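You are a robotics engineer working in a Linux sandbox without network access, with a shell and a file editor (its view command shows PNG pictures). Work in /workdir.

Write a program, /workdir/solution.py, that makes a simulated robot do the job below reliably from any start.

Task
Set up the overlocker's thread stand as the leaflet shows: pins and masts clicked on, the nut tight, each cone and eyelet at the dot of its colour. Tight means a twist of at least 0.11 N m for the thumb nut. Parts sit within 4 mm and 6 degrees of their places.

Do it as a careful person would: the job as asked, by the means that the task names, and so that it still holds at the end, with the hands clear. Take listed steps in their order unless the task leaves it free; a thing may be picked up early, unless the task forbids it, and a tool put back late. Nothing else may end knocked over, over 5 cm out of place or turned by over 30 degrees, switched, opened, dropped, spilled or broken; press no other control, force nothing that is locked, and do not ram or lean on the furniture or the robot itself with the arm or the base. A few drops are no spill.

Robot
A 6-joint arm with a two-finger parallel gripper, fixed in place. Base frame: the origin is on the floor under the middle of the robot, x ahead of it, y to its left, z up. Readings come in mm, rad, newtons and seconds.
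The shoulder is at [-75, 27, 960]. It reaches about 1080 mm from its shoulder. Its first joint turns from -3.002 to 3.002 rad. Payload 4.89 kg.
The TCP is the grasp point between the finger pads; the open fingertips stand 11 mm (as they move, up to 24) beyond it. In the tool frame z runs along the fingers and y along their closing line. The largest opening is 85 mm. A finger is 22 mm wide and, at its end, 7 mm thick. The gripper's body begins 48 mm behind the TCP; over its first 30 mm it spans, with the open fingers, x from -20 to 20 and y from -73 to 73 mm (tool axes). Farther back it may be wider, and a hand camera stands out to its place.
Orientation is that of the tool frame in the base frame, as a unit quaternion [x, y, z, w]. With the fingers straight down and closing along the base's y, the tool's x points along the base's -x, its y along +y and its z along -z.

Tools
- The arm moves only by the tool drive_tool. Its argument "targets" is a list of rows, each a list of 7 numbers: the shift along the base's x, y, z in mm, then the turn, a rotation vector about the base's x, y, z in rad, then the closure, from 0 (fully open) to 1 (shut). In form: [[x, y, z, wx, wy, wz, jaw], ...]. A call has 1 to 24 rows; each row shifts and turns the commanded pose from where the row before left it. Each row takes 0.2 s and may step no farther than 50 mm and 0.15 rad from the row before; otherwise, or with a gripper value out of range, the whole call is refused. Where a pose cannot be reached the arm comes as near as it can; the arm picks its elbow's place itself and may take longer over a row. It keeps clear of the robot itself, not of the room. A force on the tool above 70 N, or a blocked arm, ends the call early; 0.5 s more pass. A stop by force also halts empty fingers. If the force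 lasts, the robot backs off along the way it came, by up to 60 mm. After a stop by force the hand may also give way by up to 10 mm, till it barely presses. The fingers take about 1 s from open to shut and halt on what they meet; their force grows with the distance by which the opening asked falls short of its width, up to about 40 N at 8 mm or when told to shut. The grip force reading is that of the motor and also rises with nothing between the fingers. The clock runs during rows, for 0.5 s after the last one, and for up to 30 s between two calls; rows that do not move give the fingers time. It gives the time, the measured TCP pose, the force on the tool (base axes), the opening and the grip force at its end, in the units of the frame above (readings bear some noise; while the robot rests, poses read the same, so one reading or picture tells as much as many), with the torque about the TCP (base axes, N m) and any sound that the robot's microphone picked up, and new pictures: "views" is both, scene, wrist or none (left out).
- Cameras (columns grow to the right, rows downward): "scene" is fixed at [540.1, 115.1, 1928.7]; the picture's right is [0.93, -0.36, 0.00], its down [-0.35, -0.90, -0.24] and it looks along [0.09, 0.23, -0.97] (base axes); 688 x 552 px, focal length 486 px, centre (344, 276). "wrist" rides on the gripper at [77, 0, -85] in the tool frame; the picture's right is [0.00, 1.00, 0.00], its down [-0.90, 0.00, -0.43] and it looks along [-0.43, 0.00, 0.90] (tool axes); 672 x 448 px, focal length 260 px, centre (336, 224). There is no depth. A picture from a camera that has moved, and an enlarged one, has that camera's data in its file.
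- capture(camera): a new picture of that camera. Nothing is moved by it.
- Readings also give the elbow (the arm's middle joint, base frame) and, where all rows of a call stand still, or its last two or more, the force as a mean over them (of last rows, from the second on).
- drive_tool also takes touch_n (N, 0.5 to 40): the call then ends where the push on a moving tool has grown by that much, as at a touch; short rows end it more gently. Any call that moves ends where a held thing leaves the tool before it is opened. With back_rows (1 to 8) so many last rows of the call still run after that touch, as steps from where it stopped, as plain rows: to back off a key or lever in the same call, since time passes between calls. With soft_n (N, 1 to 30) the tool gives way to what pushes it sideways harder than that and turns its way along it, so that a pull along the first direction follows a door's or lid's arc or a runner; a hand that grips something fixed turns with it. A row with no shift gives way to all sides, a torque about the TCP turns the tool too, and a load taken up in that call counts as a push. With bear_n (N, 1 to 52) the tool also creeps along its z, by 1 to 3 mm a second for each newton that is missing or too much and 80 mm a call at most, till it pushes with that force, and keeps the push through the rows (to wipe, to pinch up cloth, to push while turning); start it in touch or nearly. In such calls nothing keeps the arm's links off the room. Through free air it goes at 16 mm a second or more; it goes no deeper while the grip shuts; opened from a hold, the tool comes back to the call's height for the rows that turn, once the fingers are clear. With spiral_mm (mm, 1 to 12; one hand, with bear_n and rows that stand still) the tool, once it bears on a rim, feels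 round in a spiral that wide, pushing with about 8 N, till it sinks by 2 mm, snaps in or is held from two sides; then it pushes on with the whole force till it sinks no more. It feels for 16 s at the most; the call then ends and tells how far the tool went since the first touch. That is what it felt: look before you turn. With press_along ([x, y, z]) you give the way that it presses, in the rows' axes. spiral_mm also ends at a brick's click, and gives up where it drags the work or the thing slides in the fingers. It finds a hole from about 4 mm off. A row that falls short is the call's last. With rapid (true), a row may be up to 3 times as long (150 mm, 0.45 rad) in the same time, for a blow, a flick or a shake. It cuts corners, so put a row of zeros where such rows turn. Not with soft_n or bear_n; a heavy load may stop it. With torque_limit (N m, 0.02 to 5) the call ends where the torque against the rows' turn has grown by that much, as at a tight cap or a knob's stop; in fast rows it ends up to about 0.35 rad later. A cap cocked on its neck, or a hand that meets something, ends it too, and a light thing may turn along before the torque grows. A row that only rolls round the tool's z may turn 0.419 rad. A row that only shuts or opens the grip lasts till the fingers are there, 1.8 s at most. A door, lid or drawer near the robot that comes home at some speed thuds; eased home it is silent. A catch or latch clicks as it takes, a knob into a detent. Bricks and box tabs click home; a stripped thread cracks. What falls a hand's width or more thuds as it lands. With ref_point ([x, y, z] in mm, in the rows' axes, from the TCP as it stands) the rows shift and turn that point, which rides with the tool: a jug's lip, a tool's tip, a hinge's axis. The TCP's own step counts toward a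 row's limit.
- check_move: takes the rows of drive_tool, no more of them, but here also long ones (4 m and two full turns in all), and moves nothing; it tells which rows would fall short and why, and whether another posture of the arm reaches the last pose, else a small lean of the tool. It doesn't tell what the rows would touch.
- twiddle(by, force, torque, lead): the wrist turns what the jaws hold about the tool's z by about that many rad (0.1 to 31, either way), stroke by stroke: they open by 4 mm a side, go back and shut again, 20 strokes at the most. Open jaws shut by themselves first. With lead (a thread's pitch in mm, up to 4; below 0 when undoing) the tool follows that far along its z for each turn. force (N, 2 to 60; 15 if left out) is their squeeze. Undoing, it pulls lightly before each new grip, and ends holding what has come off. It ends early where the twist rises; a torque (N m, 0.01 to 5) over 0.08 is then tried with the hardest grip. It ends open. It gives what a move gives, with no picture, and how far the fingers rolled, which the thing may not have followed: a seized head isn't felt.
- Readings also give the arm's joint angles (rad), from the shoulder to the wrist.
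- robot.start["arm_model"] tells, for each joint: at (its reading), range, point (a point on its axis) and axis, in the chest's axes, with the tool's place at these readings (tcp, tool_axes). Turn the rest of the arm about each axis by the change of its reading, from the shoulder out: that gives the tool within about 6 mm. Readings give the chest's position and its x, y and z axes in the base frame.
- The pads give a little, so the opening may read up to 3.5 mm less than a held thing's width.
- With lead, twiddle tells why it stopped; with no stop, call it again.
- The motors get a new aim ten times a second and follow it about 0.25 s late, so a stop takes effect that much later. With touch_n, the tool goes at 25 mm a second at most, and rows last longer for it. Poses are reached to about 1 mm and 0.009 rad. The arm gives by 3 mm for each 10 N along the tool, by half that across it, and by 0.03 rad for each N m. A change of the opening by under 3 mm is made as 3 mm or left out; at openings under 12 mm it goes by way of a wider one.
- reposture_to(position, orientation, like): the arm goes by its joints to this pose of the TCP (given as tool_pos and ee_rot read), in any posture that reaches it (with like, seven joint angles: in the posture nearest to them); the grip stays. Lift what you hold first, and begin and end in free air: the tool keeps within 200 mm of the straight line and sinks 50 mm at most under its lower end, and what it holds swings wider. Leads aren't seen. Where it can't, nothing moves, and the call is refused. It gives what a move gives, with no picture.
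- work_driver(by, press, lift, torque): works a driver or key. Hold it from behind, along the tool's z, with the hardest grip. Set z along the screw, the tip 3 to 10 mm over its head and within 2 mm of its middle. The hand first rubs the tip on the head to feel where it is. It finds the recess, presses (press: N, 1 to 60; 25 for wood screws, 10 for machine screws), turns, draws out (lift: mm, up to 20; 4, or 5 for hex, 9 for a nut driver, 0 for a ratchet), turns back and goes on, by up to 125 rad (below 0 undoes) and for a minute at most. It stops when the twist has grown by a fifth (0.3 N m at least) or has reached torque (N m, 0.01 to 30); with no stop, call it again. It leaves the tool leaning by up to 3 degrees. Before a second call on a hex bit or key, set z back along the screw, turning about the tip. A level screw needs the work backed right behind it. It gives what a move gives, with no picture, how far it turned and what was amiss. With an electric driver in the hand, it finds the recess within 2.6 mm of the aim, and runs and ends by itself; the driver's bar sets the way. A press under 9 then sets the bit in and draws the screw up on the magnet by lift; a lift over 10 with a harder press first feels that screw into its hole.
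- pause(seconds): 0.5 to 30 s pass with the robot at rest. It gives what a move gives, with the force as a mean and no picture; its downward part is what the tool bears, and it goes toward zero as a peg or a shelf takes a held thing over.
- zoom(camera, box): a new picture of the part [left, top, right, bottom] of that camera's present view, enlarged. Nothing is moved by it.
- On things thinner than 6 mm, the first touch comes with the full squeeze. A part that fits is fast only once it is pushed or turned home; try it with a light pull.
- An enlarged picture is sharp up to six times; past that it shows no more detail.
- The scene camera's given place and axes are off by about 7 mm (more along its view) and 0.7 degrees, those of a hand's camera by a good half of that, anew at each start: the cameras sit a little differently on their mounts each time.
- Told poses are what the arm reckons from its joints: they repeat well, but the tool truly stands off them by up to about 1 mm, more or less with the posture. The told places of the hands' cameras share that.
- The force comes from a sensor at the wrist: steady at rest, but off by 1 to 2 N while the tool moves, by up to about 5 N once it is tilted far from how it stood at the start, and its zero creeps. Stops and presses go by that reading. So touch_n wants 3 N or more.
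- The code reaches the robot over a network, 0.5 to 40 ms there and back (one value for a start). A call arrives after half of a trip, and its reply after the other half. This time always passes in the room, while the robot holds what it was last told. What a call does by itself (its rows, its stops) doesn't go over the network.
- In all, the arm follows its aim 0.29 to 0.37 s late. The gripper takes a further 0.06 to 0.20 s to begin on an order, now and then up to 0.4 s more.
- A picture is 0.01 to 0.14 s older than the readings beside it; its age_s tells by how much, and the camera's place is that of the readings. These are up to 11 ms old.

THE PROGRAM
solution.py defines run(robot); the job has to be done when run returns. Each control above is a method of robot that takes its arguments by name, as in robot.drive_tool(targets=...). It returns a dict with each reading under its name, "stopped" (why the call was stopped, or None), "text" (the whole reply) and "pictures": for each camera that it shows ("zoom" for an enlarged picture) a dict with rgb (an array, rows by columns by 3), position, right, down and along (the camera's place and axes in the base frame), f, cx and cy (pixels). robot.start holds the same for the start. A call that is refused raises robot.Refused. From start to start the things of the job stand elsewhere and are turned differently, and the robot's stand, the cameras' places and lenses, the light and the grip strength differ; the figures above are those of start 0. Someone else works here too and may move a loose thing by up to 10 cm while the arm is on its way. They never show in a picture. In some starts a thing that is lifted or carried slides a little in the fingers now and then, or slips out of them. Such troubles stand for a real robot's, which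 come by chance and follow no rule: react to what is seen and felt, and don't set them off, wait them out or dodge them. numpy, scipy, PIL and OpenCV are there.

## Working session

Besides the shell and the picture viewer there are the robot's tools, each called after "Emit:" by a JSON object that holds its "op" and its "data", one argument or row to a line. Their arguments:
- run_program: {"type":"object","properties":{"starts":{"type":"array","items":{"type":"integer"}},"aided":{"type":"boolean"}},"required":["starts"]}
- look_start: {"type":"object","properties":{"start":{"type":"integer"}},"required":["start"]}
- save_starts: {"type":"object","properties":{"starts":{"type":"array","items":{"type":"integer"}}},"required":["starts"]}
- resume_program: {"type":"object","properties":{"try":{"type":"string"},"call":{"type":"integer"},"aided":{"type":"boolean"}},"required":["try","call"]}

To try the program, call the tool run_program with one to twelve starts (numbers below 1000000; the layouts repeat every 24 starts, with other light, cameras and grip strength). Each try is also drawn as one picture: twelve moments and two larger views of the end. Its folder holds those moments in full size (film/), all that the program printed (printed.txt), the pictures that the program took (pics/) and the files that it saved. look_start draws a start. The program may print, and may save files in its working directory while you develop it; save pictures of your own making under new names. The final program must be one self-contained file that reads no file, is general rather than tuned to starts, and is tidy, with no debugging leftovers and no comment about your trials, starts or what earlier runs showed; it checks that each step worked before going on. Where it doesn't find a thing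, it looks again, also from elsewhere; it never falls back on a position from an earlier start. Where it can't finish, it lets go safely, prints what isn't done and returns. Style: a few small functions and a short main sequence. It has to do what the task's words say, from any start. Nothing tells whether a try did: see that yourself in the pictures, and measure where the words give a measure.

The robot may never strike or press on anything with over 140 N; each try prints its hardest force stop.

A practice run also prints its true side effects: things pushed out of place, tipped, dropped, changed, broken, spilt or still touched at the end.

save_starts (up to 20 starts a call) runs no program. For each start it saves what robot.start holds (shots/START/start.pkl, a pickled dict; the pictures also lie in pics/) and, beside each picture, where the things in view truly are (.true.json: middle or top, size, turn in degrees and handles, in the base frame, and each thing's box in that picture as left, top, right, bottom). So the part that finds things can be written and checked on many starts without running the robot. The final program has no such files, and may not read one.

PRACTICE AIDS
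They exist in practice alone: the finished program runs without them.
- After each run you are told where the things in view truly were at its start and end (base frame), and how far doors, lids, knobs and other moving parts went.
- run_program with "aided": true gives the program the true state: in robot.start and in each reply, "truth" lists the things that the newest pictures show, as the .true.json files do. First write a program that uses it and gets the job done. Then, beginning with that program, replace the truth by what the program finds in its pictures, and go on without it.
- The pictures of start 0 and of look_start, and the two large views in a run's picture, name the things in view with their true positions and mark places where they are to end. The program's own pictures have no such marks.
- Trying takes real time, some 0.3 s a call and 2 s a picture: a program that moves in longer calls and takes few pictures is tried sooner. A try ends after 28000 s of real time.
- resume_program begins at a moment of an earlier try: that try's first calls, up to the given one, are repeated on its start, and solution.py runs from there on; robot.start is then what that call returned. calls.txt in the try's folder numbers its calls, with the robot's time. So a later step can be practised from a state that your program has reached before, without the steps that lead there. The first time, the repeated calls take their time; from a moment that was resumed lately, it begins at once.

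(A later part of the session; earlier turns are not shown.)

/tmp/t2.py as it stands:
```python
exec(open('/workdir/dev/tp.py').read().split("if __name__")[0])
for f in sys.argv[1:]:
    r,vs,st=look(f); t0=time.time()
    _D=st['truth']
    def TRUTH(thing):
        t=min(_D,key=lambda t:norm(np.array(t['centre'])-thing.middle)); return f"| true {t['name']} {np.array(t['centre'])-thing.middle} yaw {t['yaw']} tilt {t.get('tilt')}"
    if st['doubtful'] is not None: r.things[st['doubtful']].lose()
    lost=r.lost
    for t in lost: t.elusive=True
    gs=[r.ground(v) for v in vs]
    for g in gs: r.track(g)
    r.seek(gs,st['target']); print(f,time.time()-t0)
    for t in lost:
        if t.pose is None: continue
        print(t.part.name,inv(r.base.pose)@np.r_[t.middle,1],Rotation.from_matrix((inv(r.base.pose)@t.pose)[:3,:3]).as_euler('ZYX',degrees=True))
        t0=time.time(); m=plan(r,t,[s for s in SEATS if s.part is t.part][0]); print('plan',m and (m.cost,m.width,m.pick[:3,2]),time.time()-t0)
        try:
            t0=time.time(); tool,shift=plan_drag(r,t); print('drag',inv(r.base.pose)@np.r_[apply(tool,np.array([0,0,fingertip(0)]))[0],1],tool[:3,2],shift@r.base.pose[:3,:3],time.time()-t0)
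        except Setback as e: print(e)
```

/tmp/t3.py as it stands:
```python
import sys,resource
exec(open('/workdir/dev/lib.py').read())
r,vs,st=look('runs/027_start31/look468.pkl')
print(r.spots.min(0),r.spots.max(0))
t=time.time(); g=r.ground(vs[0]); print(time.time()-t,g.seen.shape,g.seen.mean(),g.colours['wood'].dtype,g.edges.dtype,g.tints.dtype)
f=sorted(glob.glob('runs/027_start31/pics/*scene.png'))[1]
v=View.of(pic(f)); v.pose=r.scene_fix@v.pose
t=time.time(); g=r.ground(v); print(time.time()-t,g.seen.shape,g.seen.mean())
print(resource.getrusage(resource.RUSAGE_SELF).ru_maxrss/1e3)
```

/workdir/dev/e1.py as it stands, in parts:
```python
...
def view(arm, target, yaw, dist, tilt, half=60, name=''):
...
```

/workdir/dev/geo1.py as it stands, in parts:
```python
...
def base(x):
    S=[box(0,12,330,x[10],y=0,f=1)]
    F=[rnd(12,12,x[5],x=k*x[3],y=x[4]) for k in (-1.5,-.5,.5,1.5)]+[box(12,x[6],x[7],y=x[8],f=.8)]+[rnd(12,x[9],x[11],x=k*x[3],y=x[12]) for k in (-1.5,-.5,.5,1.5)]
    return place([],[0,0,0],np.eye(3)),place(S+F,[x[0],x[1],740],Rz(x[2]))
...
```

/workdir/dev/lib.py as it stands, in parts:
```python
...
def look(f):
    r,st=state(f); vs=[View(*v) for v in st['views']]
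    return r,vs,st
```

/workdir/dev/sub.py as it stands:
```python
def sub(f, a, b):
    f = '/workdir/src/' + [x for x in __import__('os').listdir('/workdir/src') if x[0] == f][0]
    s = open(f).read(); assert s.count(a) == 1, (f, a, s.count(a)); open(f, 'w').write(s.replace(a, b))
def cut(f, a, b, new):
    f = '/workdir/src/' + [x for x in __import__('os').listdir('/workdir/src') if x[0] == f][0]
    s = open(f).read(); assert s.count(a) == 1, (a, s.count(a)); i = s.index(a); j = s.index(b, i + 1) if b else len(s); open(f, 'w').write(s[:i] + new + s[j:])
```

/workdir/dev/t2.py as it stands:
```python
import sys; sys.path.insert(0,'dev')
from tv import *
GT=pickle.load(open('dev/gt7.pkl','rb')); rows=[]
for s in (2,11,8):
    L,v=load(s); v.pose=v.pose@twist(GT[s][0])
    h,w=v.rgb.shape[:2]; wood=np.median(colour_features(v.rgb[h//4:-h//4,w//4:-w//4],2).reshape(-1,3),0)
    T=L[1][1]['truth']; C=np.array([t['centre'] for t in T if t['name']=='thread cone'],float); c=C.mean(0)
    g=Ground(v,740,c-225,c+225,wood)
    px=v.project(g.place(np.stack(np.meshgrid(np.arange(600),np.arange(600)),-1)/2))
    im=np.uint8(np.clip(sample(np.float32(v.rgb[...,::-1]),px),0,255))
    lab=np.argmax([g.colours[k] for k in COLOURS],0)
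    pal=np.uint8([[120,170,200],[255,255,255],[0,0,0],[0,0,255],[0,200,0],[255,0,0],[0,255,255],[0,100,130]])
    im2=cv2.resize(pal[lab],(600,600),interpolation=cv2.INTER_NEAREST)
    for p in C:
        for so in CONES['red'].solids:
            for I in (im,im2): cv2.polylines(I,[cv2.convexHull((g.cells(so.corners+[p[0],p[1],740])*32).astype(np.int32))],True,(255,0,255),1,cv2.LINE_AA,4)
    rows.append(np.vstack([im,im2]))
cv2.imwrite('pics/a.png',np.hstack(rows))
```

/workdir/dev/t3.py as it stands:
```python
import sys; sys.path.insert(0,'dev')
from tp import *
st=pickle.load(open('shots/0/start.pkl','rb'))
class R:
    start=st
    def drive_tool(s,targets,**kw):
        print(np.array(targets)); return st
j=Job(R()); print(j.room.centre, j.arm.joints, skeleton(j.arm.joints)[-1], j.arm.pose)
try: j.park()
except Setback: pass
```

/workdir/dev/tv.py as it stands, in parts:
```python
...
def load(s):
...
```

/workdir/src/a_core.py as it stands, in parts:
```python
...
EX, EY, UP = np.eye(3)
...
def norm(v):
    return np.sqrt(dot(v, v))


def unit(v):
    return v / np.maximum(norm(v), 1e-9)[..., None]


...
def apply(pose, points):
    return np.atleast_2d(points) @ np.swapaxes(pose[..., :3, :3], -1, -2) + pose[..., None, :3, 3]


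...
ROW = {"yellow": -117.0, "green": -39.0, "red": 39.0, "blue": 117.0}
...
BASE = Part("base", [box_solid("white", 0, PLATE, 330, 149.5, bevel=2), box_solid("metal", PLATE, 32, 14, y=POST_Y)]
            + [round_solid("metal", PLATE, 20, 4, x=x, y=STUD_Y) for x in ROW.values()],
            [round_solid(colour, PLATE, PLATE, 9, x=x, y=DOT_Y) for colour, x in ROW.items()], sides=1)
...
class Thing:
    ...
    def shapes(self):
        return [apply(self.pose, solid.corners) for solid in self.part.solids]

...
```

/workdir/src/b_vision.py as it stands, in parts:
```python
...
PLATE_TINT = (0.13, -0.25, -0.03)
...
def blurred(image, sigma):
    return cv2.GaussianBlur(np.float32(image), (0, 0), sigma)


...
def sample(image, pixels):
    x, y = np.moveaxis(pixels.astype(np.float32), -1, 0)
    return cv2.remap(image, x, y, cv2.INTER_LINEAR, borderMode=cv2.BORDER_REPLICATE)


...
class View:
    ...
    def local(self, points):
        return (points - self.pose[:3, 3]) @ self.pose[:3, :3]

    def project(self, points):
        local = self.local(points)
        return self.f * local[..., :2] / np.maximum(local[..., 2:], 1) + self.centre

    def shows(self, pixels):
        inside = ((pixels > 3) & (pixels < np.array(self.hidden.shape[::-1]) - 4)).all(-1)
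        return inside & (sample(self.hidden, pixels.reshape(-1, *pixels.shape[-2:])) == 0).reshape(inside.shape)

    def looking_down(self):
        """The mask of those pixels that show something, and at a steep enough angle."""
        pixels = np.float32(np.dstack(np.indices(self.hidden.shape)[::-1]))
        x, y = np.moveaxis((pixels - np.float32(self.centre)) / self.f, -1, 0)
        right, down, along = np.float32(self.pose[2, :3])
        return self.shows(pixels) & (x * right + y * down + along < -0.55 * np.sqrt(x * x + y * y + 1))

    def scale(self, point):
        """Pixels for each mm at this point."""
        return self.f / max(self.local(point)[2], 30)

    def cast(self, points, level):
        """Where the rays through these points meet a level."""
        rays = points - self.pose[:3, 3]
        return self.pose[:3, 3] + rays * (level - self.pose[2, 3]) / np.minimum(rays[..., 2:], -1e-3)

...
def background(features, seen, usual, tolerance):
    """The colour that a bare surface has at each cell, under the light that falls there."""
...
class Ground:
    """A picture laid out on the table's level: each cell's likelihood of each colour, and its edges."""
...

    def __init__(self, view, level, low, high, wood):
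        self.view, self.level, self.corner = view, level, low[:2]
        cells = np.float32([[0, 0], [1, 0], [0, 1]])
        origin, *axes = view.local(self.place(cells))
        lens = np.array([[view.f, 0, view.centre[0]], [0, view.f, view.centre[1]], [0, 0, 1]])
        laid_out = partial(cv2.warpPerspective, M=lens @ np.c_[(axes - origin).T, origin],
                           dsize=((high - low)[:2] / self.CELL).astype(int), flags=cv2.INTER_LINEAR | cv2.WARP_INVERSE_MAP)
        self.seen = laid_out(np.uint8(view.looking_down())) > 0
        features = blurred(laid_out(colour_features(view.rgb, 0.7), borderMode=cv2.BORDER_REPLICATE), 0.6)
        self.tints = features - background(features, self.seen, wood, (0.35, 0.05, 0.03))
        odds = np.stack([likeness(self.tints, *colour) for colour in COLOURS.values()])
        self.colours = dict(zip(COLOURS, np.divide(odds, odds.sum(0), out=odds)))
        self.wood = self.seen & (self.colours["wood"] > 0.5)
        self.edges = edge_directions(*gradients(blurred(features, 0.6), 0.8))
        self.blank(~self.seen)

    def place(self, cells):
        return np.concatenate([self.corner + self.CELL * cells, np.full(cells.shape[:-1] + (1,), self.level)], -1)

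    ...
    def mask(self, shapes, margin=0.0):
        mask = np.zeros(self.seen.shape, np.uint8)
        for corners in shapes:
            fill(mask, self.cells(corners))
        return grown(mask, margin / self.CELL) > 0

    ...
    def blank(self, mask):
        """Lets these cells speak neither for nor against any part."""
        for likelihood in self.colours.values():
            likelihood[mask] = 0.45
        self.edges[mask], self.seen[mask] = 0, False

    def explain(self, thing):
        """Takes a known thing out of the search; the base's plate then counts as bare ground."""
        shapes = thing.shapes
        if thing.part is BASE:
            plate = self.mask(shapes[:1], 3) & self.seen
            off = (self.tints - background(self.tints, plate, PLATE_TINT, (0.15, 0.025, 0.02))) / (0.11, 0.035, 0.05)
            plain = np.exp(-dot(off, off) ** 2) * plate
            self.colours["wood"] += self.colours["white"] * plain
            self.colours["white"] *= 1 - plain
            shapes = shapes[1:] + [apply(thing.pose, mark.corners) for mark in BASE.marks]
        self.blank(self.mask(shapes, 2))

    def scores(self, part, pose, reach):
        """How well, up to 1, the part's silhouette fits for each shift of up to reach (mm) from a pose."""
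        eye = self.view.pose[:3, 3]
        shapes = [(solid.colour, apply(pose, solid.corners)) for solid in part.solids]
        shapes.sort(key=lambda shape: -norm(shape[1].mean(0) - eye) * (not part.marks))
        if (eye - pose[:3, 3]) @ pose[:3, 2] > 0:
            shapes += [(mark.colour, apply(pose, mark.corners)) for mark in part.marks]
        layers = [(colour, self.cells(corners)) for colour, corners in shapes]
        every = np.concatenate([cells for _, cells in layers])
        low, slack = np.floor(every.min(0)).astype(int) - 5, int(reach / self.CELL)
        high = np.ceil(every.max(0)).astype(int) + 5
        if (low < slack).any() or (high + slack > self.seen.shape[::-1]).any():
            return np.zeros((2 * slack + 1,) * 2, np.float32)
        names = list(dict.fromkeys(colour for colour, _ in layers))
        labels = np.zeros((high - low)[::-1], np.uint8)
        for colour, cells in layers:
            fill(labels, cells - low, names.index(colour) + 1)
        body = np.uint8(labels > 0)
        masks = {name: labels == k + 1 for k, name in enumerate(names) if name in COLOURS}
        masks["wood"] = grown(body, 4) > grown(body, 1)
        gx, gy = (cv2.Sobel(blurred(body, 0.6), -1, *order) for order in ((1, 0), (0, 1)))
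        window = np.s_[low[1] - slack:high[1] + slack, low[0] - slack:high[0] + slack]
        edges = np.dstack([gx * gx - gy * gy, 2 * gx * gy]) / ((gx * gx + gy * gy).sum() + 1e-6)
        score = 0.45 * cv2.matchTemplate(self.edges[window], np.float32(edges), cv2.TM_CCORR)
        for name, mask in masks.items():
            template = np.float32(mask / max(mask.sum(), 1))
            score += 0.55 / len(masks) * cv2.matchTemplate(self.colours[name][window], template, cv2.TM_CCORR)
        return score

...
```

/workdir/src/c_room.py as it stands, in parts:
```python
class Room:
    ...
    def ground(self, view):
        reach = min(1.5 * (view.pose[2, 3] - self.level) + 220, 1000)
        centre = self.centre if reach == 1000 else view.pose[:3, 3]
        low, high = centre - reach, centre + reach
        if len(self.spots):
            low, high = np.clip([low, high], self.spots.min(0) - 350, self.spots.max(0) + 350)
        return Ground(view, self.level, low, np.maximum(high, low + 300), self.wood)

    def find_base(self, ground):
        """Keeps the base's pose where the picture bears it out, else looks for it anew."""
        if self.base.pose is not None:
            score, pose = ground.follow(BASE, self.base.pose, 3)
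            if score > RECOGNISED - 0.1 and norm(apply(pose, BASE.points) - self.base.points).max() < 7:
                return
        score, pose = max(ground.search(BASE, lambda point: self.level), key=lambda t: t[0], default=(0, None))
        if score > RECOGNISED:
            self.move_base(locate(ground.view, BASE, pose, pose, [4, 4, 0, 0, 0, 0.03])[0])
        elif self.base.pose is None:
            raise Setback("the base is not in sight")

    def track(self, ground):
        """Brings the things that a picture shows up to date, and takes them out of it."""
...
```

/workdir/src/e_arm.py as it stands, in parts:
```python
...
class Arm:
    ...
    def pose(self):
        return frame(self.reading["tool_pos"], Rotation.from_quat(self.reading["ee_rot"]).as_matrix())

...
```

```bash
cd /workdir && cat > /tmp/e2.py <<'EOF'
exec(open('/workdir/dev/sub.py').read())
cut('b', '''    def looking_down(self):''', '''    def scale(self, point):''', '''    def rays(self, pixels):
        return np.dstack([(pixels - self.centre) / self.f, np.ones(pixels.shape[:2])]) @ self.pose[:3, :3].T

''')
cut('b', '''    def __init__(self, view, level, low, high, wood):''', '''        features = blurred(laid_out''', '''    def __init__(self, view, level, bounds, wood):
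        pixels = np.dstack(np.indices(view.hidden.shape)[::-1])
        rays = unit(view.rays(pixels))
        usable = view.shows(pixels) & (rays[..., 2] < -0.55)
        footprint = view.cast(view.pose[:3, 3] + np.r_[[-UP], rays[usable][::50]], level)
        low, high = np.clip([footprint.min(0) - 130, footprint.max(0) + 130], *bounds)[:, :2]
        self.view, self.level, self.corner = view, level, low
        origin, *axes = view.local(self.place(np.array([[0, 0], [1, 0], [0, 1]])))
        lens = np.array([[view.f, 0, view.centre[0]], [0, view.f, view.centre[1]], [0, 0, 1]])
        laid_out = partial(cv2.warpPerspective, M=lens @ np.c_[(axes - origin).T, origin],
                           dsize=((high - low) / self.CELL).astype(int) + 32, flags=cv2.WARP_INVERSE_MAP + 1)
        self.seen = laid_out(np.uint8(usable)) > 0
''')
cut('c', '''        reach = min(1.5 * (view.pose''', '''    def find_base''', '''        if not len(self.spots):
            return Ground(view, self.level, (self.centre - 1000, self.centre + 1000), self.wood)
        return Ground(view, self.level, (self.spots.min(0) - 350, self.spots.max(0) + 350), self.wood)

''')
sub('b','flags=cv2.WARP_INVERSE_MAP + 1)','\n                           flags=cv2.WARP_INVERSE_MAP | cv2.INTER_LINEAR)')
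sub('b','+ 32, \n','+ 32,\n')
EOF
python3 /tmp/e2.py; python3 /tmp/t3.py; python3 /tmp/t2.py runs/027_start31/look468.pkl runs/027_start25/look836.pkl runs/027_start30/look880.pkl 2>&1 | cut -c1-200
```

```text
[  31.32 -859.79  741.57] [1123.32  148.21  741.57]
0.12994098663330078 (722, 699) 0.27600370929582824 float32 float32 float32
0.35082316398620605 (1170, 1219) 0.7226632450586511
321.704
      sighting white [ 537.96 -440.01  757.57] 0.41
      fit spool pin 0.59 [ 535.81 -431.76  749.56]
      sighting white [ 642.96 -320.01  749.57] 0.40
      fit spool pin 0.61 [ 645.71 -310.4   746.71]
      sighting white [ 607.96 -450.01  749.57] 0.38
      fit spool pin 0.70 [ 614.83 -435.01  750.02]
      sighting white [ 587.96 -380.01  789.57] 0.33
      fit spool pin 0.56 [ 593.71 -367.8   753.72]
   sought spool pin 0.70 [ 608.76 -427.51  781.58] slant 17 | true thread stand base [-33.76  29.51 -25.58] yaw -132.0 tilt 0
   settled [ 608.76 -427.51  781.58] slant 17 astray True seat False | true thread stand base [-33.76  29.51 -25.58] yaw -132.0 tilt 0
runs/027_start31/look468.pkl 14.198001384735107
spool pin [ 0.68 44.84 40.02  1.  ] [-98.84  17.     0.  ]
plan (np.float64(251.8953825429764), 8, array([ 0.08, -0.09, -0.99])) 1.972013235092163
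drag [ 1.5  38.87 71.19  1.  ] [ 0. -0. -1.] [-9.48 43.99  0.  ] 0.03633451461791992
runs/027_start25/look836.pkl 1.654667615890503
      sighting black [694.69 447.29 796.11] 0.40
      fit mast extension 0.48 [684.43 429.7  792.09]
      sighting black [744.69 487.29 764.11] 0.40
      fit mast extension 0.43 [763.59 487.79 752.04]
      sighting black [694.69 447.29 748.11] 0.34
      fit mast extension 0.48 [684.47 429.79 792.52]
      sighting black [689.69 437.29 852.11] 0.30
      fit mast extension 0.40 [670.25 417.6  820.45]
runs/027_start30/look880.pkl 21.407679319381714
```

```bash
cd /workdir && cat > /tmp/v1.py <<'EOF'
import sys
exec(open('/workdir/dev/lib.py').read())
r,vs,st=look(sys.argv[1])
gs=[r.ground(v) for v in vs]
for g in gs: r.track(g)
rows=[]
for v,g in zip(vs,gs):
    c=g.cells(r.base.middle).astype(int); w=150
    def crop(a):
        a=np.pad(a,[(w,w),(w,w)]+[(0,0)]*(a.ndim-2)); return a[c[1]:c[1]+2*w,c[0]:c[0]+2*w]
    cells=np.dstack(np.indices(g.seen.shape)[::-1]); rgb=sample(v.rgb,v.project(g.place(cells)))
    col=np.uint8(255*np.dstack([g.colours[sys.argv[2]]]*3))
    ed=np.uint8(255*np.dstack([norm(g.edges)]*3))
    rows.append(np.vstack([crop(np.uint8(rgb))[...,::-1],crop(col),crop(ed)]))
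cv2.imwrite('pics/m.png',cv2.resize(np.hstack(rows),None,fx=1.3,fy=1.3))
print([ (t['name'],t['centre'],t.get('tilt')) for t in st['truth'] if 'pin' in t['name']])
EOF
python3 /tmp/v1.py runs/027_start31/look468.pkl white
```

```text
[('spool pin', [592.0, -360.0, 785.0], 0), ('spool pin', [644.0, -302.0, 785.0], 1), ('spool pin', [540.0, -418.0, 785.0], 1), ('spool pin', [554.0, -324.0, 758.0], 104)]
```

View /workdir/pics/m.png

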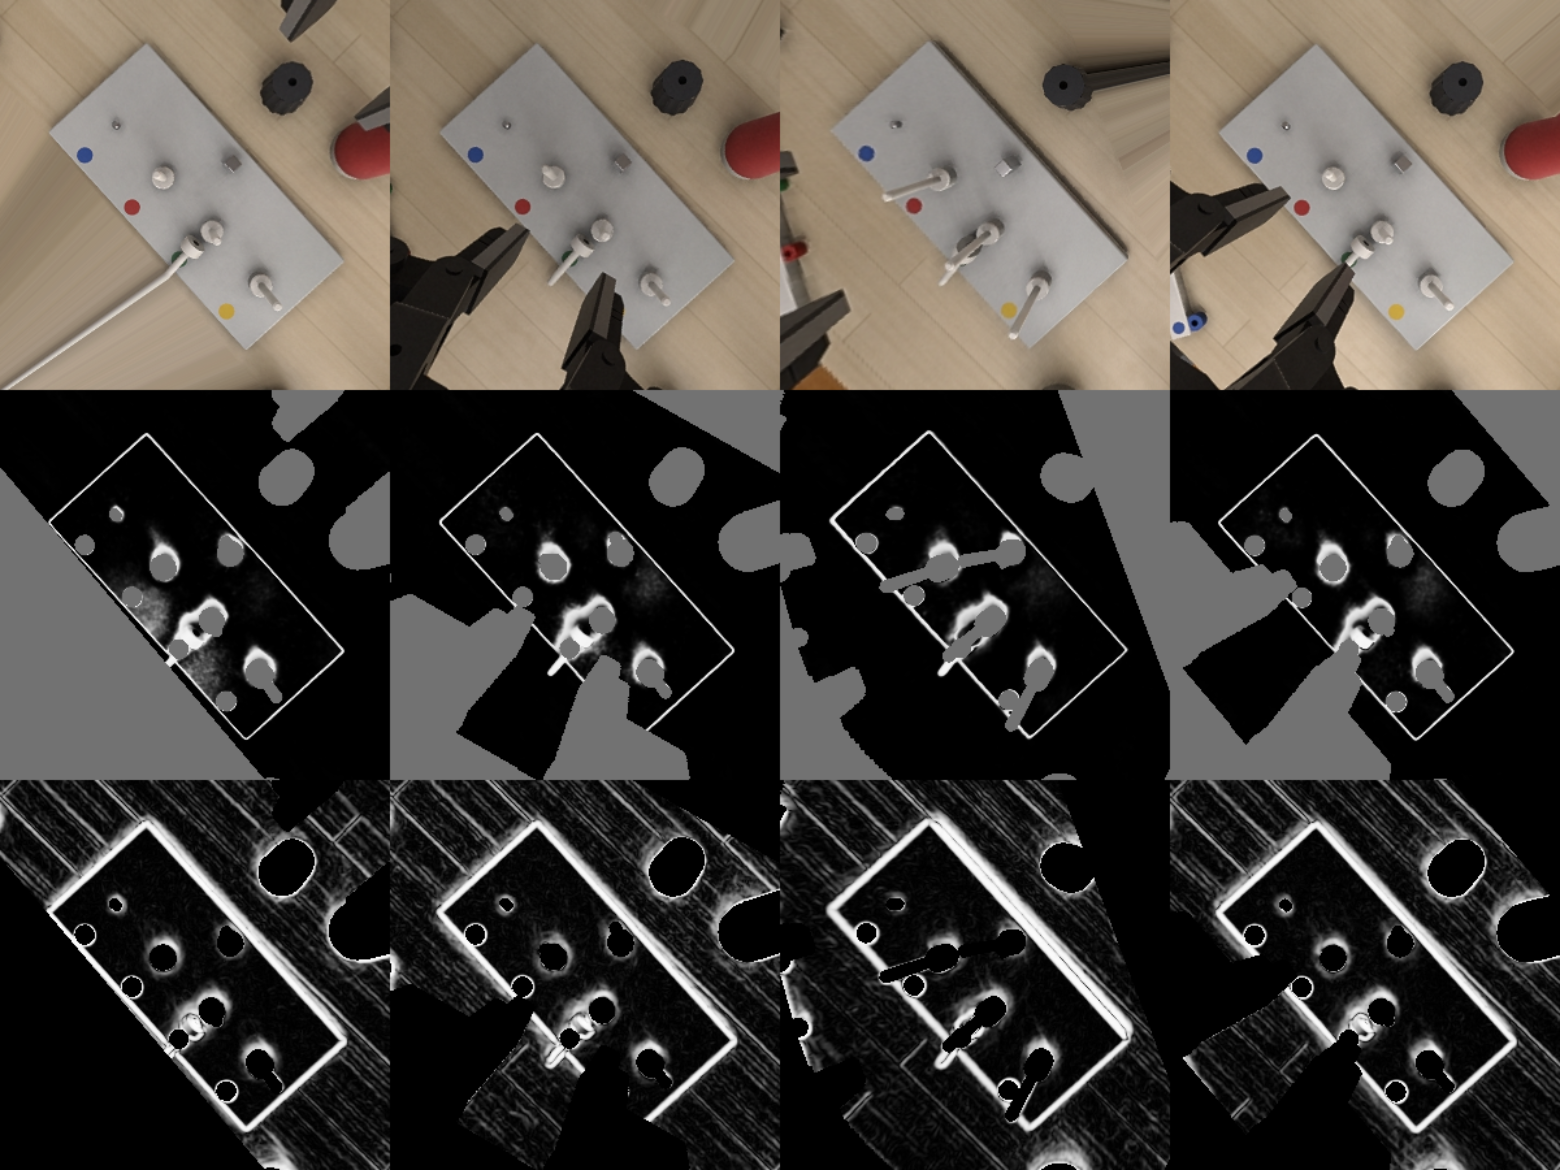

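```bash
cd /workdir && ls runs/02[67]*/look*.pkl | wc -l; cat > /tmp/v2.py <<'EOF'
import sys
exec(open('/workdir/dev/lib.py').read())
rows=[]
for f in sys.argv[1:]:
    r,vs,st=look(f); row=[]
    for v in vs[1:3]:
        g=r.ground(v)
        plate=g.mask(r.base.shapes[:1],0)&g.seen
        off=g.tints-background(g.tints,plate,PLATE_TINT,(0.15,0.025,0.02))
        c=g.cells(r.base.middle).astype(int); w=110
        def crop(a):
            a=np.pad(a,[(w,w),(w,w)]+[(0,0)]*(a.ndim-2)); return a[c[1]:c[1]+2*w,c[0]:c[0]+2*w]
        cells=np.dstack(np.indices(g.seen.shape)[::-1]); rgb=sample(v.rgb,v.project(g.place(cells)))
        m=lambda a:cv2.applyColorMap(np.uint8(np.clip(a*127+128,0,255)),cv2.COLORMAP_JET)
        row+=[crop(np.uint8(rgb))[...,::-1],crop(m(off[...,0]/.4)),crop(m(off[...,1]/.15))]
    rows.append(np.hstack(row))
cv2.imwrite('pics/m.png',cv2.resize(np.vstack(rows),None,fx=1.2,fy=1.2))
EOF
python3 - <<'EOF'
import glob,pickle
for f in sorted(glob.glob('/workdir/runs/02[67]*/look*.pkl')):
    st=pickle.load(open(f,'rb'))
    lost=[n for n,p,s in st['things'] if p is None]
    d=st['doubtful']; 
    if lost or d is not None: print(f[14:],lost,d is not None and st['things'][d][0], sum(s is not None for n,p,s in st['things']))
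EOF
```

```text
268
026_start0/look220.pkl ['cone holder'] False 5
026_start0/look237.pkl [] cone holder 5
026_start0/look308.pkl ['cone holder'] False 7
026_start0/look325.pkl [] cone holder 7
026_start0/look431.pkl ['guide bar'] False 10
026_start0/look448.pkl [] guide bar 10
026_start0/look478.pkl [] guide bar 10
026_start0/look508.pkl [] guide bar 10
026_start0/look538.pkl [] guide bar 10
026_start0/look568.pkl [] guide bar 10
026_start10/look243.pkl ['cone holder'] False 5
026_start10/look260.pkl [] cone holder 5
026_start10/look314.pkl ['cone holder'] False 6
026_start10/look395.pkl ['long mast'] False 8
026_start10/look412.pkl [] long mast 8
026_start10/look466.pkl ['mast extension'] False 9
026_start10/look489.pkl ['mast extension'] False 9
026_start10/look498.pkl ['mast extension'] False 9
026_start10/look508.pkl ['mast extension'] False 9
026_start10/look518.pkl ['mast extension'] False 9
026_start10/look528.pkl ['mast extension'] False 9
026_start10/look538.pkl ['mast extension'] False 9
026_start10/look547.pkl ['mast extension'] False 9
026_start10/look556.pkl ['mast extension'] False 9
026_start10/look567.pkl ['mast extension'] False 9
026_start10/look578.pkl ['mast extension'] False 9
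026_start10/look601.pkl ['mast extension'] False 9
026_start10/look610.pkl ['mast extension'] False 9
026_start10/look620.pkl ['mast extension'] False 9
026_start10/look630.pkl ['mast extension'] False 9
026_start10/look640.pkl ['mast extension'] False 9
026_start10/look650.pkl ['mast extension'] False 9
026_start10/look659.pkl ['mast extension'] False 9
026_start10/look668.pkl ['mast extension'] False 9
026_start10/look679.pkl ['mast extension'] False 9
026_start10/look690.pkl ['mast extension'] False 9
026_start10/look713.pkl ['mast extension'] False 9
026_start10/look722.pkl ['mast extension'] False 9
026_start10/look732.pkl ['mast extension'] False 9
026_start10/look742.pkl ['mast extension'] False 9
026_start10/look752.pkl ['mast extension'] False 9
026_start10/look762.pkl ['mast extension'] False 9
026_start10/look771.pkl ['mast extension'] False 9
026_start10/look780.pkl ['mast extension'] False 9
026_start10/look791.pkl ['mast extension'] False 9
026_start10/look802.pkl ['mast extension'] False 9
026_start11/look140.pkl ['spool pin'] False 1
026_start11/look333.pkl [] cone holder 7
026_start11/look364.pkl [] cone holder 7
026_start11/look486.pkl ['mast extension'] False 9
026_start11/look502.pkl [] mast extension 9
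026_start11/look568.pkl [] guide bar 10
026_start11/look596.pkl [] guide bar 10
026_start11/look624.pkl [] guide bar 10
026_start11/look652.pkl [] guide bar 10
026_start11/look680.pkl [] guide bar 10
026_start2/look482.pkl ['thumb nut'] False 11
026_start2/look531.pkl [] thumb nut 11
026_start2/look56.pkl ['spool pin'] False 0
026_start2/look562.pkl [] thumb nut 11
026_start2/look695.pkl ['yellow cone'] False 12
026_start2/look711.pkl [] yellow cone 12
026_start2/look766.pkl ['green cone'] False 13
026_start2/look782.pkl [] green cone 13
026_start4/look343.pkl ['cone holder'] False 5
026_start4/look360.pkl [] cone holder 5
026_start4/look73.pkl ['spool pin'] False 0
026_start5/look181.pkl ['cone holder'] False 4
026_start5/look198.pkl [] cone holder 4
026_start5/look249.pkl ['cone holder'] False 5
026_start5/look266.pkl [] cone holder 5
026_start5/look606.pkl ['green cone'] False 13
026_start5/look687.pkl ['blue cone'] False 15
026_start5/look704.pkl [] blue cone 15
026_start8/look238.pkl ['spool pin'] False 3
026_start8/look331.pkl ['cone holder'] False 5
026_start8/look62.pkl ['spool pin'] False 0
026_start9/look313.pkl ['cone holder'] False 4
026_start9/look330.pkl [] cone holder 4
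027_start25/look330.pkl ['mast extension'] False 9
027_start25/look346.pkl [] mast extension 9
027_start25/look403.pkl ['guide bar'] False 10
027_start25/look419.pkl [] guide bar 10
027_start25/look435.pkl [] guide bar 10
027_start25/look444.pkl [] guide bar 10
027_start25/look483.pkl ['thumb nut'] False 11
027_start25/look626.pkl ['blue cone'] False 12
027_start25/look643.pkl [] blue cone 12
027_start25/look711.pkl ['red cone'] False 13
027_start25/look728.pkl [] red cone 13
027_start25/look738.pkl ['red cone'] False 13
027_start25/look755.pkl [] red cone 13
027_start25/look765.pkl ['red cone'] False 13
027_start25/look782.pkl [] red cone 13
027_start25/look792.pkl ['red cone'] False 13
027_start25/look809.pkl [] red cone 13
027_start25/look819.pkl ['red cone'] False 13
027_start25/look836.pkl [] red cone 13
027_start26/look347.pkl ['guide bar'] False 10
027_start26/look393.pkl ['thumb nut'] False 11
027_start26/look408.pkl [] thumb nut 11
027_start26/look532.pkl ['yellow cone'] False 12
027_start27/look346.pkl ['thumb nut'] False 11
027_start27/look361.pkl [] thumb nut 11
027_start27/look386.pkl [] thumb nut 11
027_start27/look403.pkl [] thumb nut 11
027_start27/look412.pkl [] thumb nut 11
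027_start27/look429.pkl [] thumb nut 11
027_start27/look438.pkl [] thumb nut 11
027_start28/look192.pkl [] spool pin 3
027_start28/look251.pkl ['cone holder'] False 4
027_start28/look267.pkl [] cone holder 4
027_start28/look423.pkl ['mast extension'] False 9
027_start28/look439.pkl [] mast extension 9
027_start28/look496.pkl ['guide bar'] False 10
027_start28/look520.pkl ['guide bar'] False 10
027_start28/look531.pkl [] guide bar 10
027_start28/look563.pkl [] guide bar 10
027_start28/look595.pkl [] guide bar 10
027_start28/look627.pkl [] guide bar 10
027_start28/look658.pkl [] guide bar 10
027_start28/look689.pkl [] guide bar 10
027_start30/look211.pkl ['cone holder'] False 4
027_start30/look227.pkl [] cone holder 4
027_start30/look283.pkl ['cone holder'] False 5
027_start30/look299.pkl [] cone holder 5
027_start30/look382.pkl ['cone holder'] False 7
027_start30/look398.pkl [] cone holder 7
027_start30/look417.pkl ['cone holder'] False 7
027_start30/look433.pkl [] cone holder 7
027_start30/look632.pkl [] mast extension 9
027_start30/look644.pkl ['mast extension'] False 9
027_start30/look667.pkl ['mast extension'] False 9
027_start30/look676.pkl ['mast extension'] False 9
027_start30/look686.pkl ['mast extension'] False 9
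027_start30/look695.pkl ['mast extension'] False 9
027_start30/look706.pkl ['mast extension'] False 9
027_start30/look718.pkl ['mast extension'] False 9
027_start30/look729.pkl ['mast extension'] False 9
027_start30/look740.pkl ['mast extension'] False 9
027_start30/look751.pkl ['mast extension'] False 9
027_start30/look761.pkl ['mast extension'] False 9
027_start30/look772.pkl ['mast extension'] False 9
027_start30/look795.pkl ['mast extension'] False 9
027_start30/look804.pkl ['mast extension'] False 9
027_start30/look814.pkl ['mast extension'] False 9
027_start30/look823.pkl ['mast extension'] False 9
027_start30/look834.pkl ['mast extension'] False 9
027_start30/look846.pkl ['mast extension'] False 9
027_start30/look857.pkl ['mast extension'] False 9
027_start30/look868.pkl [] mast extension 9
027_start30/look880.pkl ['mast extension'] False 9
027_start31/look114.pkl [] spool pin 1
027_start31/look145.pkl [] spool pin 1
027_start31/look176.pkl [] spool pin 1
027_start31/look314.pkl [] spool pin 3
027_start31/look345.pkl [] spool pin 3
027_start31/look375.pkl [] spool pin 3
027_start31/look406.pkl [] spool pin 3
027_start31/look437.pkl [] spool pin 3
027_start31/look468.pkl [] spool pin 3
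027_start31/look98.pkl ['spool pin'] False 1
027_start32/look116.pkl [] green cone 2
027_start32/look217.pkl ['cone holder'] False 4
027_start32/look416.pkl ['mast extension'] False 9
027_start32/look432.pkl [] mast extension 9
027_start32/look488.pkl ['guide bar'] False 10
027_start32/look506.pkl [] guide bar 10
027_start32/look522.pkl [] guide bar 10
027_start32/look533.pkl [] guide bar 10
027_start32/look574.pkl ['thumb nut'] False 11
027_start32/look591.pkl [] thumb nut 11
027_start32/look606.pkl [] thumb nut 11
027_start32/look615.pkl [] thumb nut 11
027_start32/look717.pkl [] thumb nut 11
027_start33/look125.pkl ['spool pin'] False 2
027_start33/look271.pkl ['cone holder'] False 5
027_start33/look288.pkl [] cone holder 5
027_start33/look342.pkl ['cone holder'] False 6
027_start33/look360.pkl [] cone holder 6
027_start33/look413.pkl [] cone holder 7
027_start33/look513.pkl ['guide bar'] False 10
027_start33/look530.pkl [] guide bar 10
027_start33/look545.pkl [] guide bar 10
027_start33/look554.pkl [] guide bar 10
027_start33/look569.pkl [] guide bar 10
027_start33/look578.pkl [] guide bar 10
027_start33/look593.pkl [] guide bar 10
027_start33/look602.pkl [] guide bar 10
027_start33/look617.pkl [] guide bar 10
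027_start33/look626.pkl [] guide bar 10
027_start33/look641.pkl [] guide bar 10
027_start33/look650.pkl [] guide bar 10
027_start33/look665.pkl [] guide bar 10
027_start34/look226.pkl ['cone holder'] False 6
027_start34/look375.pkl [] mast extension 9
027_start34/look416.pkl [] mast extension 9
027_start34/look458.pkl [] mast extension 9
027_start34/look499.pkl [] mast extension 9
027_start35/look241.pkl ['cone holder'] False 7
027_start35/look258.pkl [] cone holder 7
027_start35/look394.pkl ['mast extension'] False 9
027_start35/look411.pkl [] mast extension 9
027_start35/look481.pkl [] mast extension 9
027_start35/look492.pkl ['mast extension'] False 9
027_start35/look516.pkl ['mast extension'] False 9
027_start35/look526.pkl ['mast extension'] False 9
027_start35/look536.pkl ['mast extension'] False 9
027_start35/look546.pkl ['mast extension'] False 9
027_start35/look556.pkl ['mast extension'] False 9
027_start35/look566.pkl ['mast extension'] False 9
027_start35/look576.pkl ['mast extension'] False 9
027_start35/look587.pkl ['mast extension'] False 9
027_start35/look597.pkl ['mast extension'] False 9
027_start35/look608.pkl ['mast extension'] False 9
027_start35/look624.pkl [] mast extension 9
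```

```bash
cd /workdir && python3 /tmp/v2.py runs/027_start31/look468.pkl runs/027_start31/look98.pkl runs/027_start33/look125.pkl runs/026_start8/look238.pkl runs/026_start11/look140.pkl
```

```text
(no output)
```

View /workdir/pics/m.png

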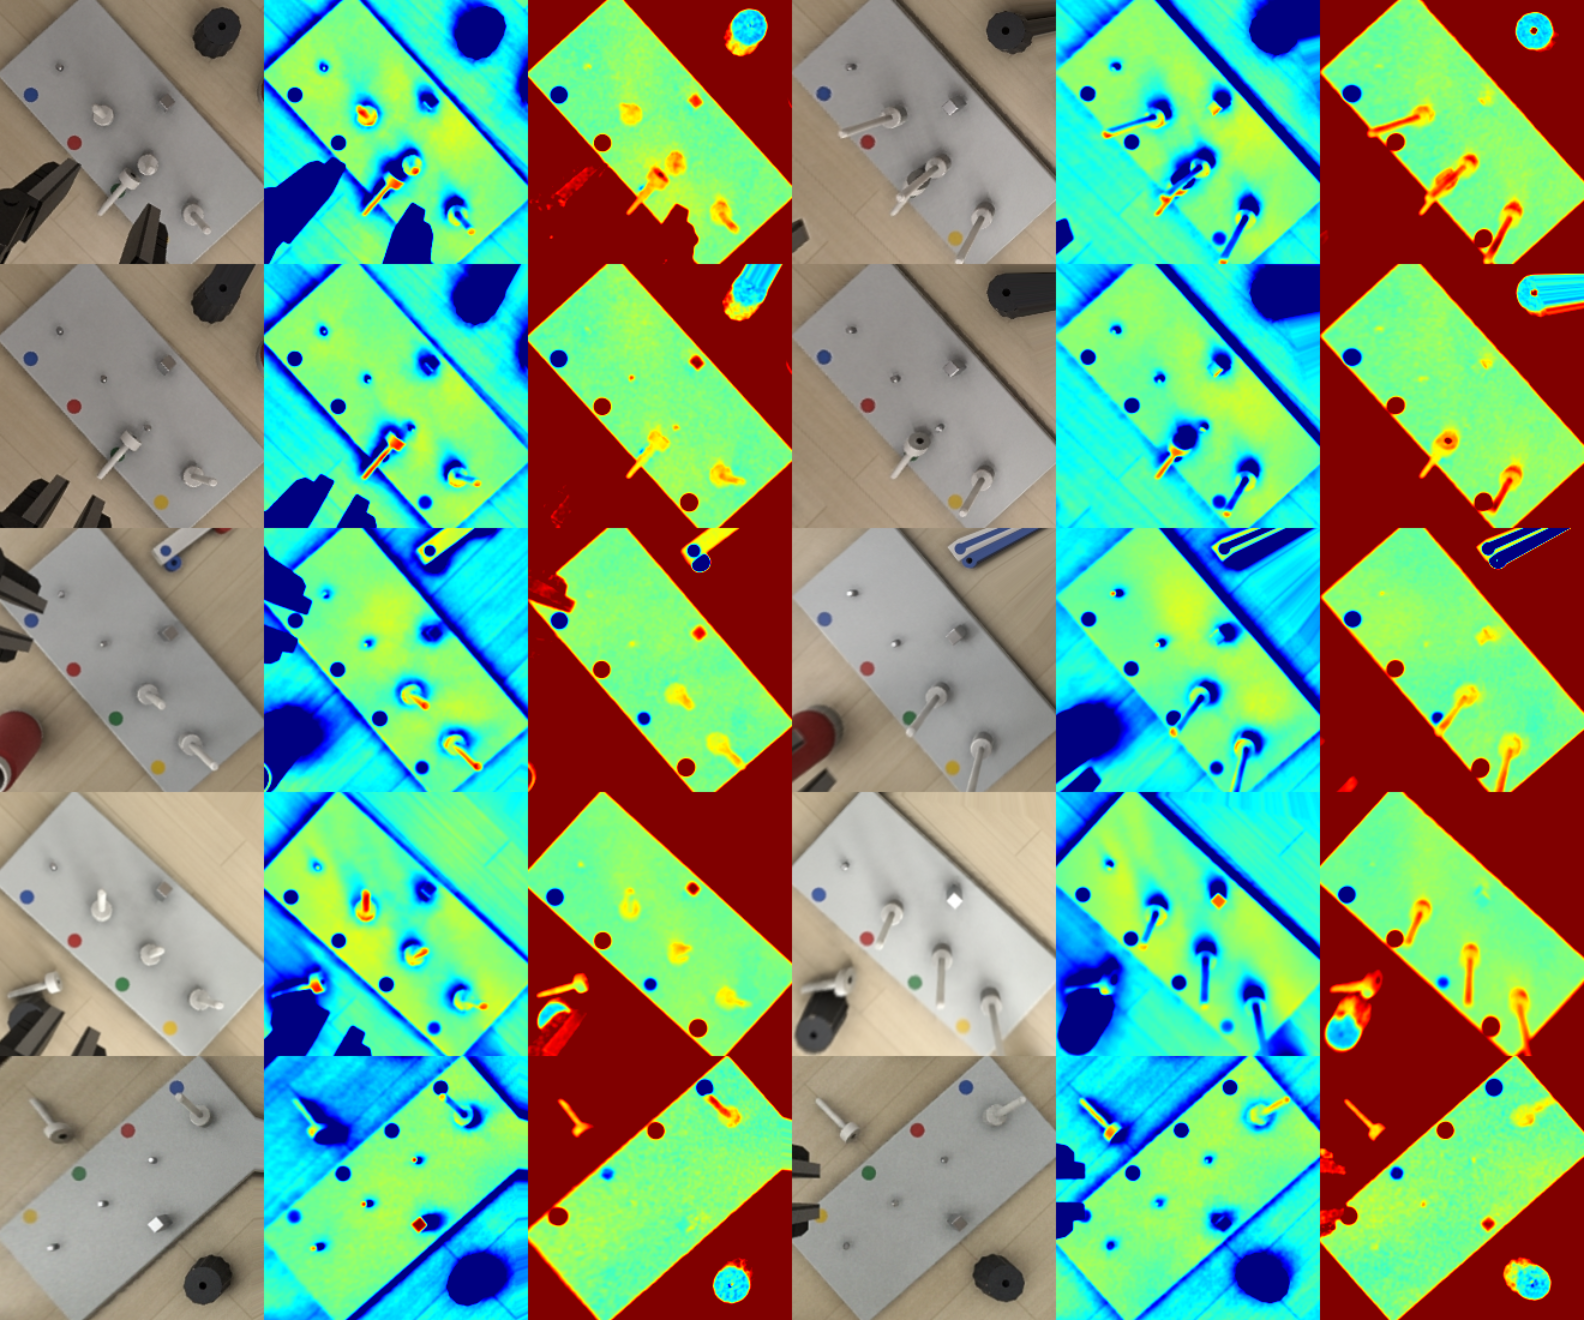

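```bash
cd /workdir && cat > /tmp/e3.py <<'EOF'
exec(open('/workdir/dev/sub.py').read())
cut('b', '''    def explain(self, thing):''', '''    def scores(self''', '''    def explain(self, thing):
        """Takes a known thing out of the search, but for cells of a bright colour that it does not have."""
        shapes, own = thing.shapes, [solid.colour for solid in thing.part.solids]
        if thing.part is BASE:
            self.bare_plate(self.mask(shapes[:1], 3) & self.seen)
            self.blank(self.mask([apply(thing.pose, mark.corners) for mark in BASE.marks], 2))
            shapes = shapes[1:]
        foreign = sum(self.colours[colour] for colour in ROW if colour not in own) > 0.8
        self.blank(self.mask(shapes, 2) & ~(foreign & self.seen))

    def bare_plate(self, plate):
        """Lets the base's plate count as bare ground; white parts on it are of a warmer hue."""
        warmth = (self.tints - background(self.tints, plate, PLATE_TINT, (0.25, 0.025, 0.02)))[..., 1]
        white = self.colours["white"]
        parts = cv2.morphologyEx(white * np.clip(warmth / 0.02 - 1, 0, 1), cv2.MORPH_OPEN, np.ones((3, 3)))
        self.colours["wood"][plate] += (white - parts)[plate]
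        white[plate] = parts[plate]

''')
EOF
python3 /tmp/e3.py; python3 /tmp/t2.py runs/027_start31/look{468,98,114,314}.pkl runs/027_start25/look836.pkl runs/027_start33/look125.pkl runs/026_start8/look238.pkl runs/026_start11/look140.pkl 2>&1 | cut -c1-200
```

```text
      sighting white [ 567.96 -340.01  749.57] 0.38
      fit spool pin 0.53 [ 572.96 -343.76  753.82]
      sighting white [ 572.96 -345.01  797.57] 0.37
      fit spool pin 0.54 [ 573.65 -354.21  805.57]
      sighting white [ 572.96 -355.01  845.57] 0.34
      fit spool pin 0.54 [ 572.8  -354.37  805.71]
      sighting white [ 552.96 -720.01  757.57] 0.27
      fit spool pin 0.52 [ 518.11 -748.16  755.75]
   sought spool pin 0.54 [ 573.26 -342.93  774.56] slant 160 | true spool pin [ 18.74 -17.07  10.44] yaw 78.0 tilt 0
   settled [ 573.26 -342.93  774.56] slant 160 astray True seat False | true spool pin [ 18.74 -17.07  10.44] yaw 78.0 tilt 0
runs/027_start31/look468.pkl 16.720332860946655
spool pin [-38.2  -38.25  33.     1.  ] [ 44.16  20.   180.  ]
plan (np.float64(472.1834342483597), 8, array([ 0.03, -0.87, -0.5 ])) 4.187682151794434
drag [-38.19 -38.24  68.11   1.  ] [ 0. -0. -1.] [  9.48 -43.99   0.  ] 0.08694076538085938
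   follow spool pin 0.62 [3.  1.5]
      sighting white [ 570.11 -345.82  765.57] 0.47
      fit spool pin 0.58 [ 572.67 -347.63  756.58]
      sighting white [ 565.11 -345.82  813.57] 0.41
      fit spool pin 0.70 [ 575.52 -347.84  768.12]
      sighting white [ 540.11 -305.82  749.57] 0.38
      fit spool pin 0.54 [ 548.02 -310.95  755.96]
      sighting white [ 560.11 -345.82  861.57] 0.35
      fit spool pin 0.69 [ 575.38 -348.72  766.62]
   sought spool pin 0.70 [ 554.6  -323.34  760.98] slant 102 | true spool pin [-0.6  -0.66 -2.98] yaw 27.0 tilt 103
   settled [ 554.6  -323.34  762.18] slant 98 astray True seat False | true spool pin [-0.6  -0.66 -4.18] yaw 27.0 tilt 103
runs/027_start31/look98.pkl 17.95539617538452
spool pin [-39.88 -63.91  20.62   1.  ] [  82.74   81.5  -180.  ]
plan (np.float64(294.07126830819726), 8, array([ 0.45, -0.52, -0.73])) 1.9682819843292236
drag [-38.06 -63.37  24.37   1.  ] [ 0. -0. -1.] [  9.54 -43.98   0.  ] 0.03828144073486328
      sighting white [ 569.04 -341.97  757.57] 0.41
      fit spool pin 0.63 [ 571.79 -344.96  752.11]
      sighting white [ 569.04 -351.97  821.57] 0.39
      fit spool pin 0.57 [ 570.92 -353.32  810.58]
      sighting white [ 569.04 -361.97  869.57] 0.34
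      fit spool pin 0.58 [ 568.97 -354.97  816.38]
      sighting white [ 564.04 -711.97  757.57] 0.28
      fit spool pin 0.51 [ 584.89 -703.43  754.85]
   sought spool pin 0.63 [ 573.05 -346.14  785.07] slant 3 | true spool pin [-19.05  22.14 -27.07] yaw 27.0 tilt 103
   settled [ 573.05 -346.14  786.57] slant 0 astray True seat False | true spool pin [-19.05  22.14 -28.57] yaw 27.0 tilt 103
runs/027_start31/look114.pkl 16.707597494125366
spool pin [-35.4  -34.93  45.     1.  ] [-90.76  -0.     0.  ]
plan (np.float64(232.24842665422253), 8, array([-0.,  0., -1.])) 5.6346776485443115
drag [-35.4  -34.93  78.     1.  ] [ 0. -0. -1.] [-13.73 -42.85   0.  ] 0.04504728317260742
      sighting white [ 570.93 -338.41  749.57] 0.39
      fit spool pin 0.55 [ 573.01 -344.78  752.25]
      sighting white [ 570.93 -348.41  813.57] 0.37
      fit spool pin 0.54 [ 573.39 -353.33  804.92]
      sighting white [ 570.93 -358.41  869.57] 0.34
      fit spool pin 0.54 [ 573.07 -344.93  753.74]
      sighting white [ 540.93 -303.41  749.57] 0.28
      fit spool pin 0.53 [ 548.72 -311.32  755.6 ]
   sought spool pin 0.55 [ 573.6  -345.42  785.24] slant 2 | true spool pin [ 18.4  -14.58  -0.24] yaw 78.0 tilt 0
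   settled [ 573.6  -345.42  786.57] slant 0 astray True seat False | true spool pin [ 18.4  -14.58  -1.57] yaw 78.0 tilt 0
runs/027_start31/look314.pkl 17.524950981140137
spool pin [-36.58 -36.32  45.     1.  ] [-95.34   0.     0.  ]
plan (np.float64(257.5091085057963), 8, array([ 0.07, -0.05, -1.  ])) 4.224581003189087
drag [-36.58 -36.32  78.     1.  ] [ 0. -0. -1.] [  9.48 -43.99   0.  ] 0.15249037742614746
      sighting red [754.95 475.87 772.12] 0.24
      fit red cone 0.90 [758.74 475.87 755.06]
   sought red cone 0.90 [758.74 475.87 809.81] slant 0 | true thread cone [ 0.26 -0.87 -2.81] yaw -19.0 tilt 0
   settled [758.74 475.87 806.87] slant 0 astray True seat False | true thread cone [ 0.26 -0.87  0.13] yaw -19.0 tilt 0
runs/027_start25/look836.pkl 7.296574115753174
red cone [-40.24 -12.13  66.75   1.  ] [-127.71    0.      0.  ]
plan None 3.7277286052703857
the fingers cannot get at the red cone
      sighting white [565.86 370.37 748.85] 0.51
      fit spool pin 0.76 [567.37 367.7  740.69]
   sought spool pin 0.76 [567.37 367.7  773.69] slant 0 | true spool pin [-0.37  0.3  -0.69] yaw 40.0 tilt 0
   settled [567.37 367.7  773.85] slant 0 astray False seat False | true spool pin [-0.37  0.3  -0.85] yaw 40.0 tilt 0
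runs/027_start33/look125.pkl 5.099509239196777
spool pin [238.92  56.36  33.     1.  ] [174.81   0.     0.  ]
plan (np.float64(225.00892263254505), 8, array([ 0.,  0., -1.])) 10.09398102760315
drag [238.92  56.36  66.     1.  ] [ 0.  0. -1.] [ 29.41 -34.06   0.  ] 0.03923535346984863
   follow guide bar 0.67 [-3.  0.]
   follow guide bar 0.61 [0.  1.5]
      sighting white [ 457.2  -339.76  756.75] 0.55
      fit spool pin 0.81 [ 466.84 -342.83  756.88]
   sought spool pin 0.81 [ 435.76 -333.33  751.14] slant 100 | true spool pin [ 0.24 -0.67 -2.14] yaw -129.0 tilt 99
   settled [ 435.76 -333.33  749.37] slant 98 astray False seat False | true spool pin [ 0.24 -0.67 -0.37] yaw -129.0 tilt 99
runs/026_start8/look238.pkl 5.420919179916382
spool pin [  38.03 -138.36    8.62    1.  ] [120.55  81.5  180.  ]
plan (np.float64(422.18482105869316), 24, array([ 0.06, -0.02, -1.  ])) 0.9113309383392334
drag [  27.87 -121.15   23.74    1.  ] [ 0. -0. -1.] [42.91 13.57  0.  ] 0.21391010284423828
      sighting white [567.82 257.26 763.33] 0.53
      fit spool pin 0.76 [571.25 264.84 753.59]
   sought spool pin 0.76 [548.58 241.36 748.71] slant 98 | true spool pin [-1.58 -0.36  0.29] yaw 128.0 tilt 99
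   settled [548.58 241.36 747.95] slant 98 astray False seat False | true spool pin [-1.58 -0.36  1.05] yaw 128.0 tilt 99
runs/026_start11/look140.pkl 5.034794092178345
spool pin [ -26.09 -136.5     8.62    1.  ] [  87.    81.5 -180. ]
plan (np.float64(301.8976823531932), 8, array([ 0.43,  0.45, -0.78])) 2.5415706634521484
drag [ -27.78 -135.64   12.37    1.  ] [ 0.  0. -1.] [-44.17  -8.58   0.  ] 0.03664898872375488
```

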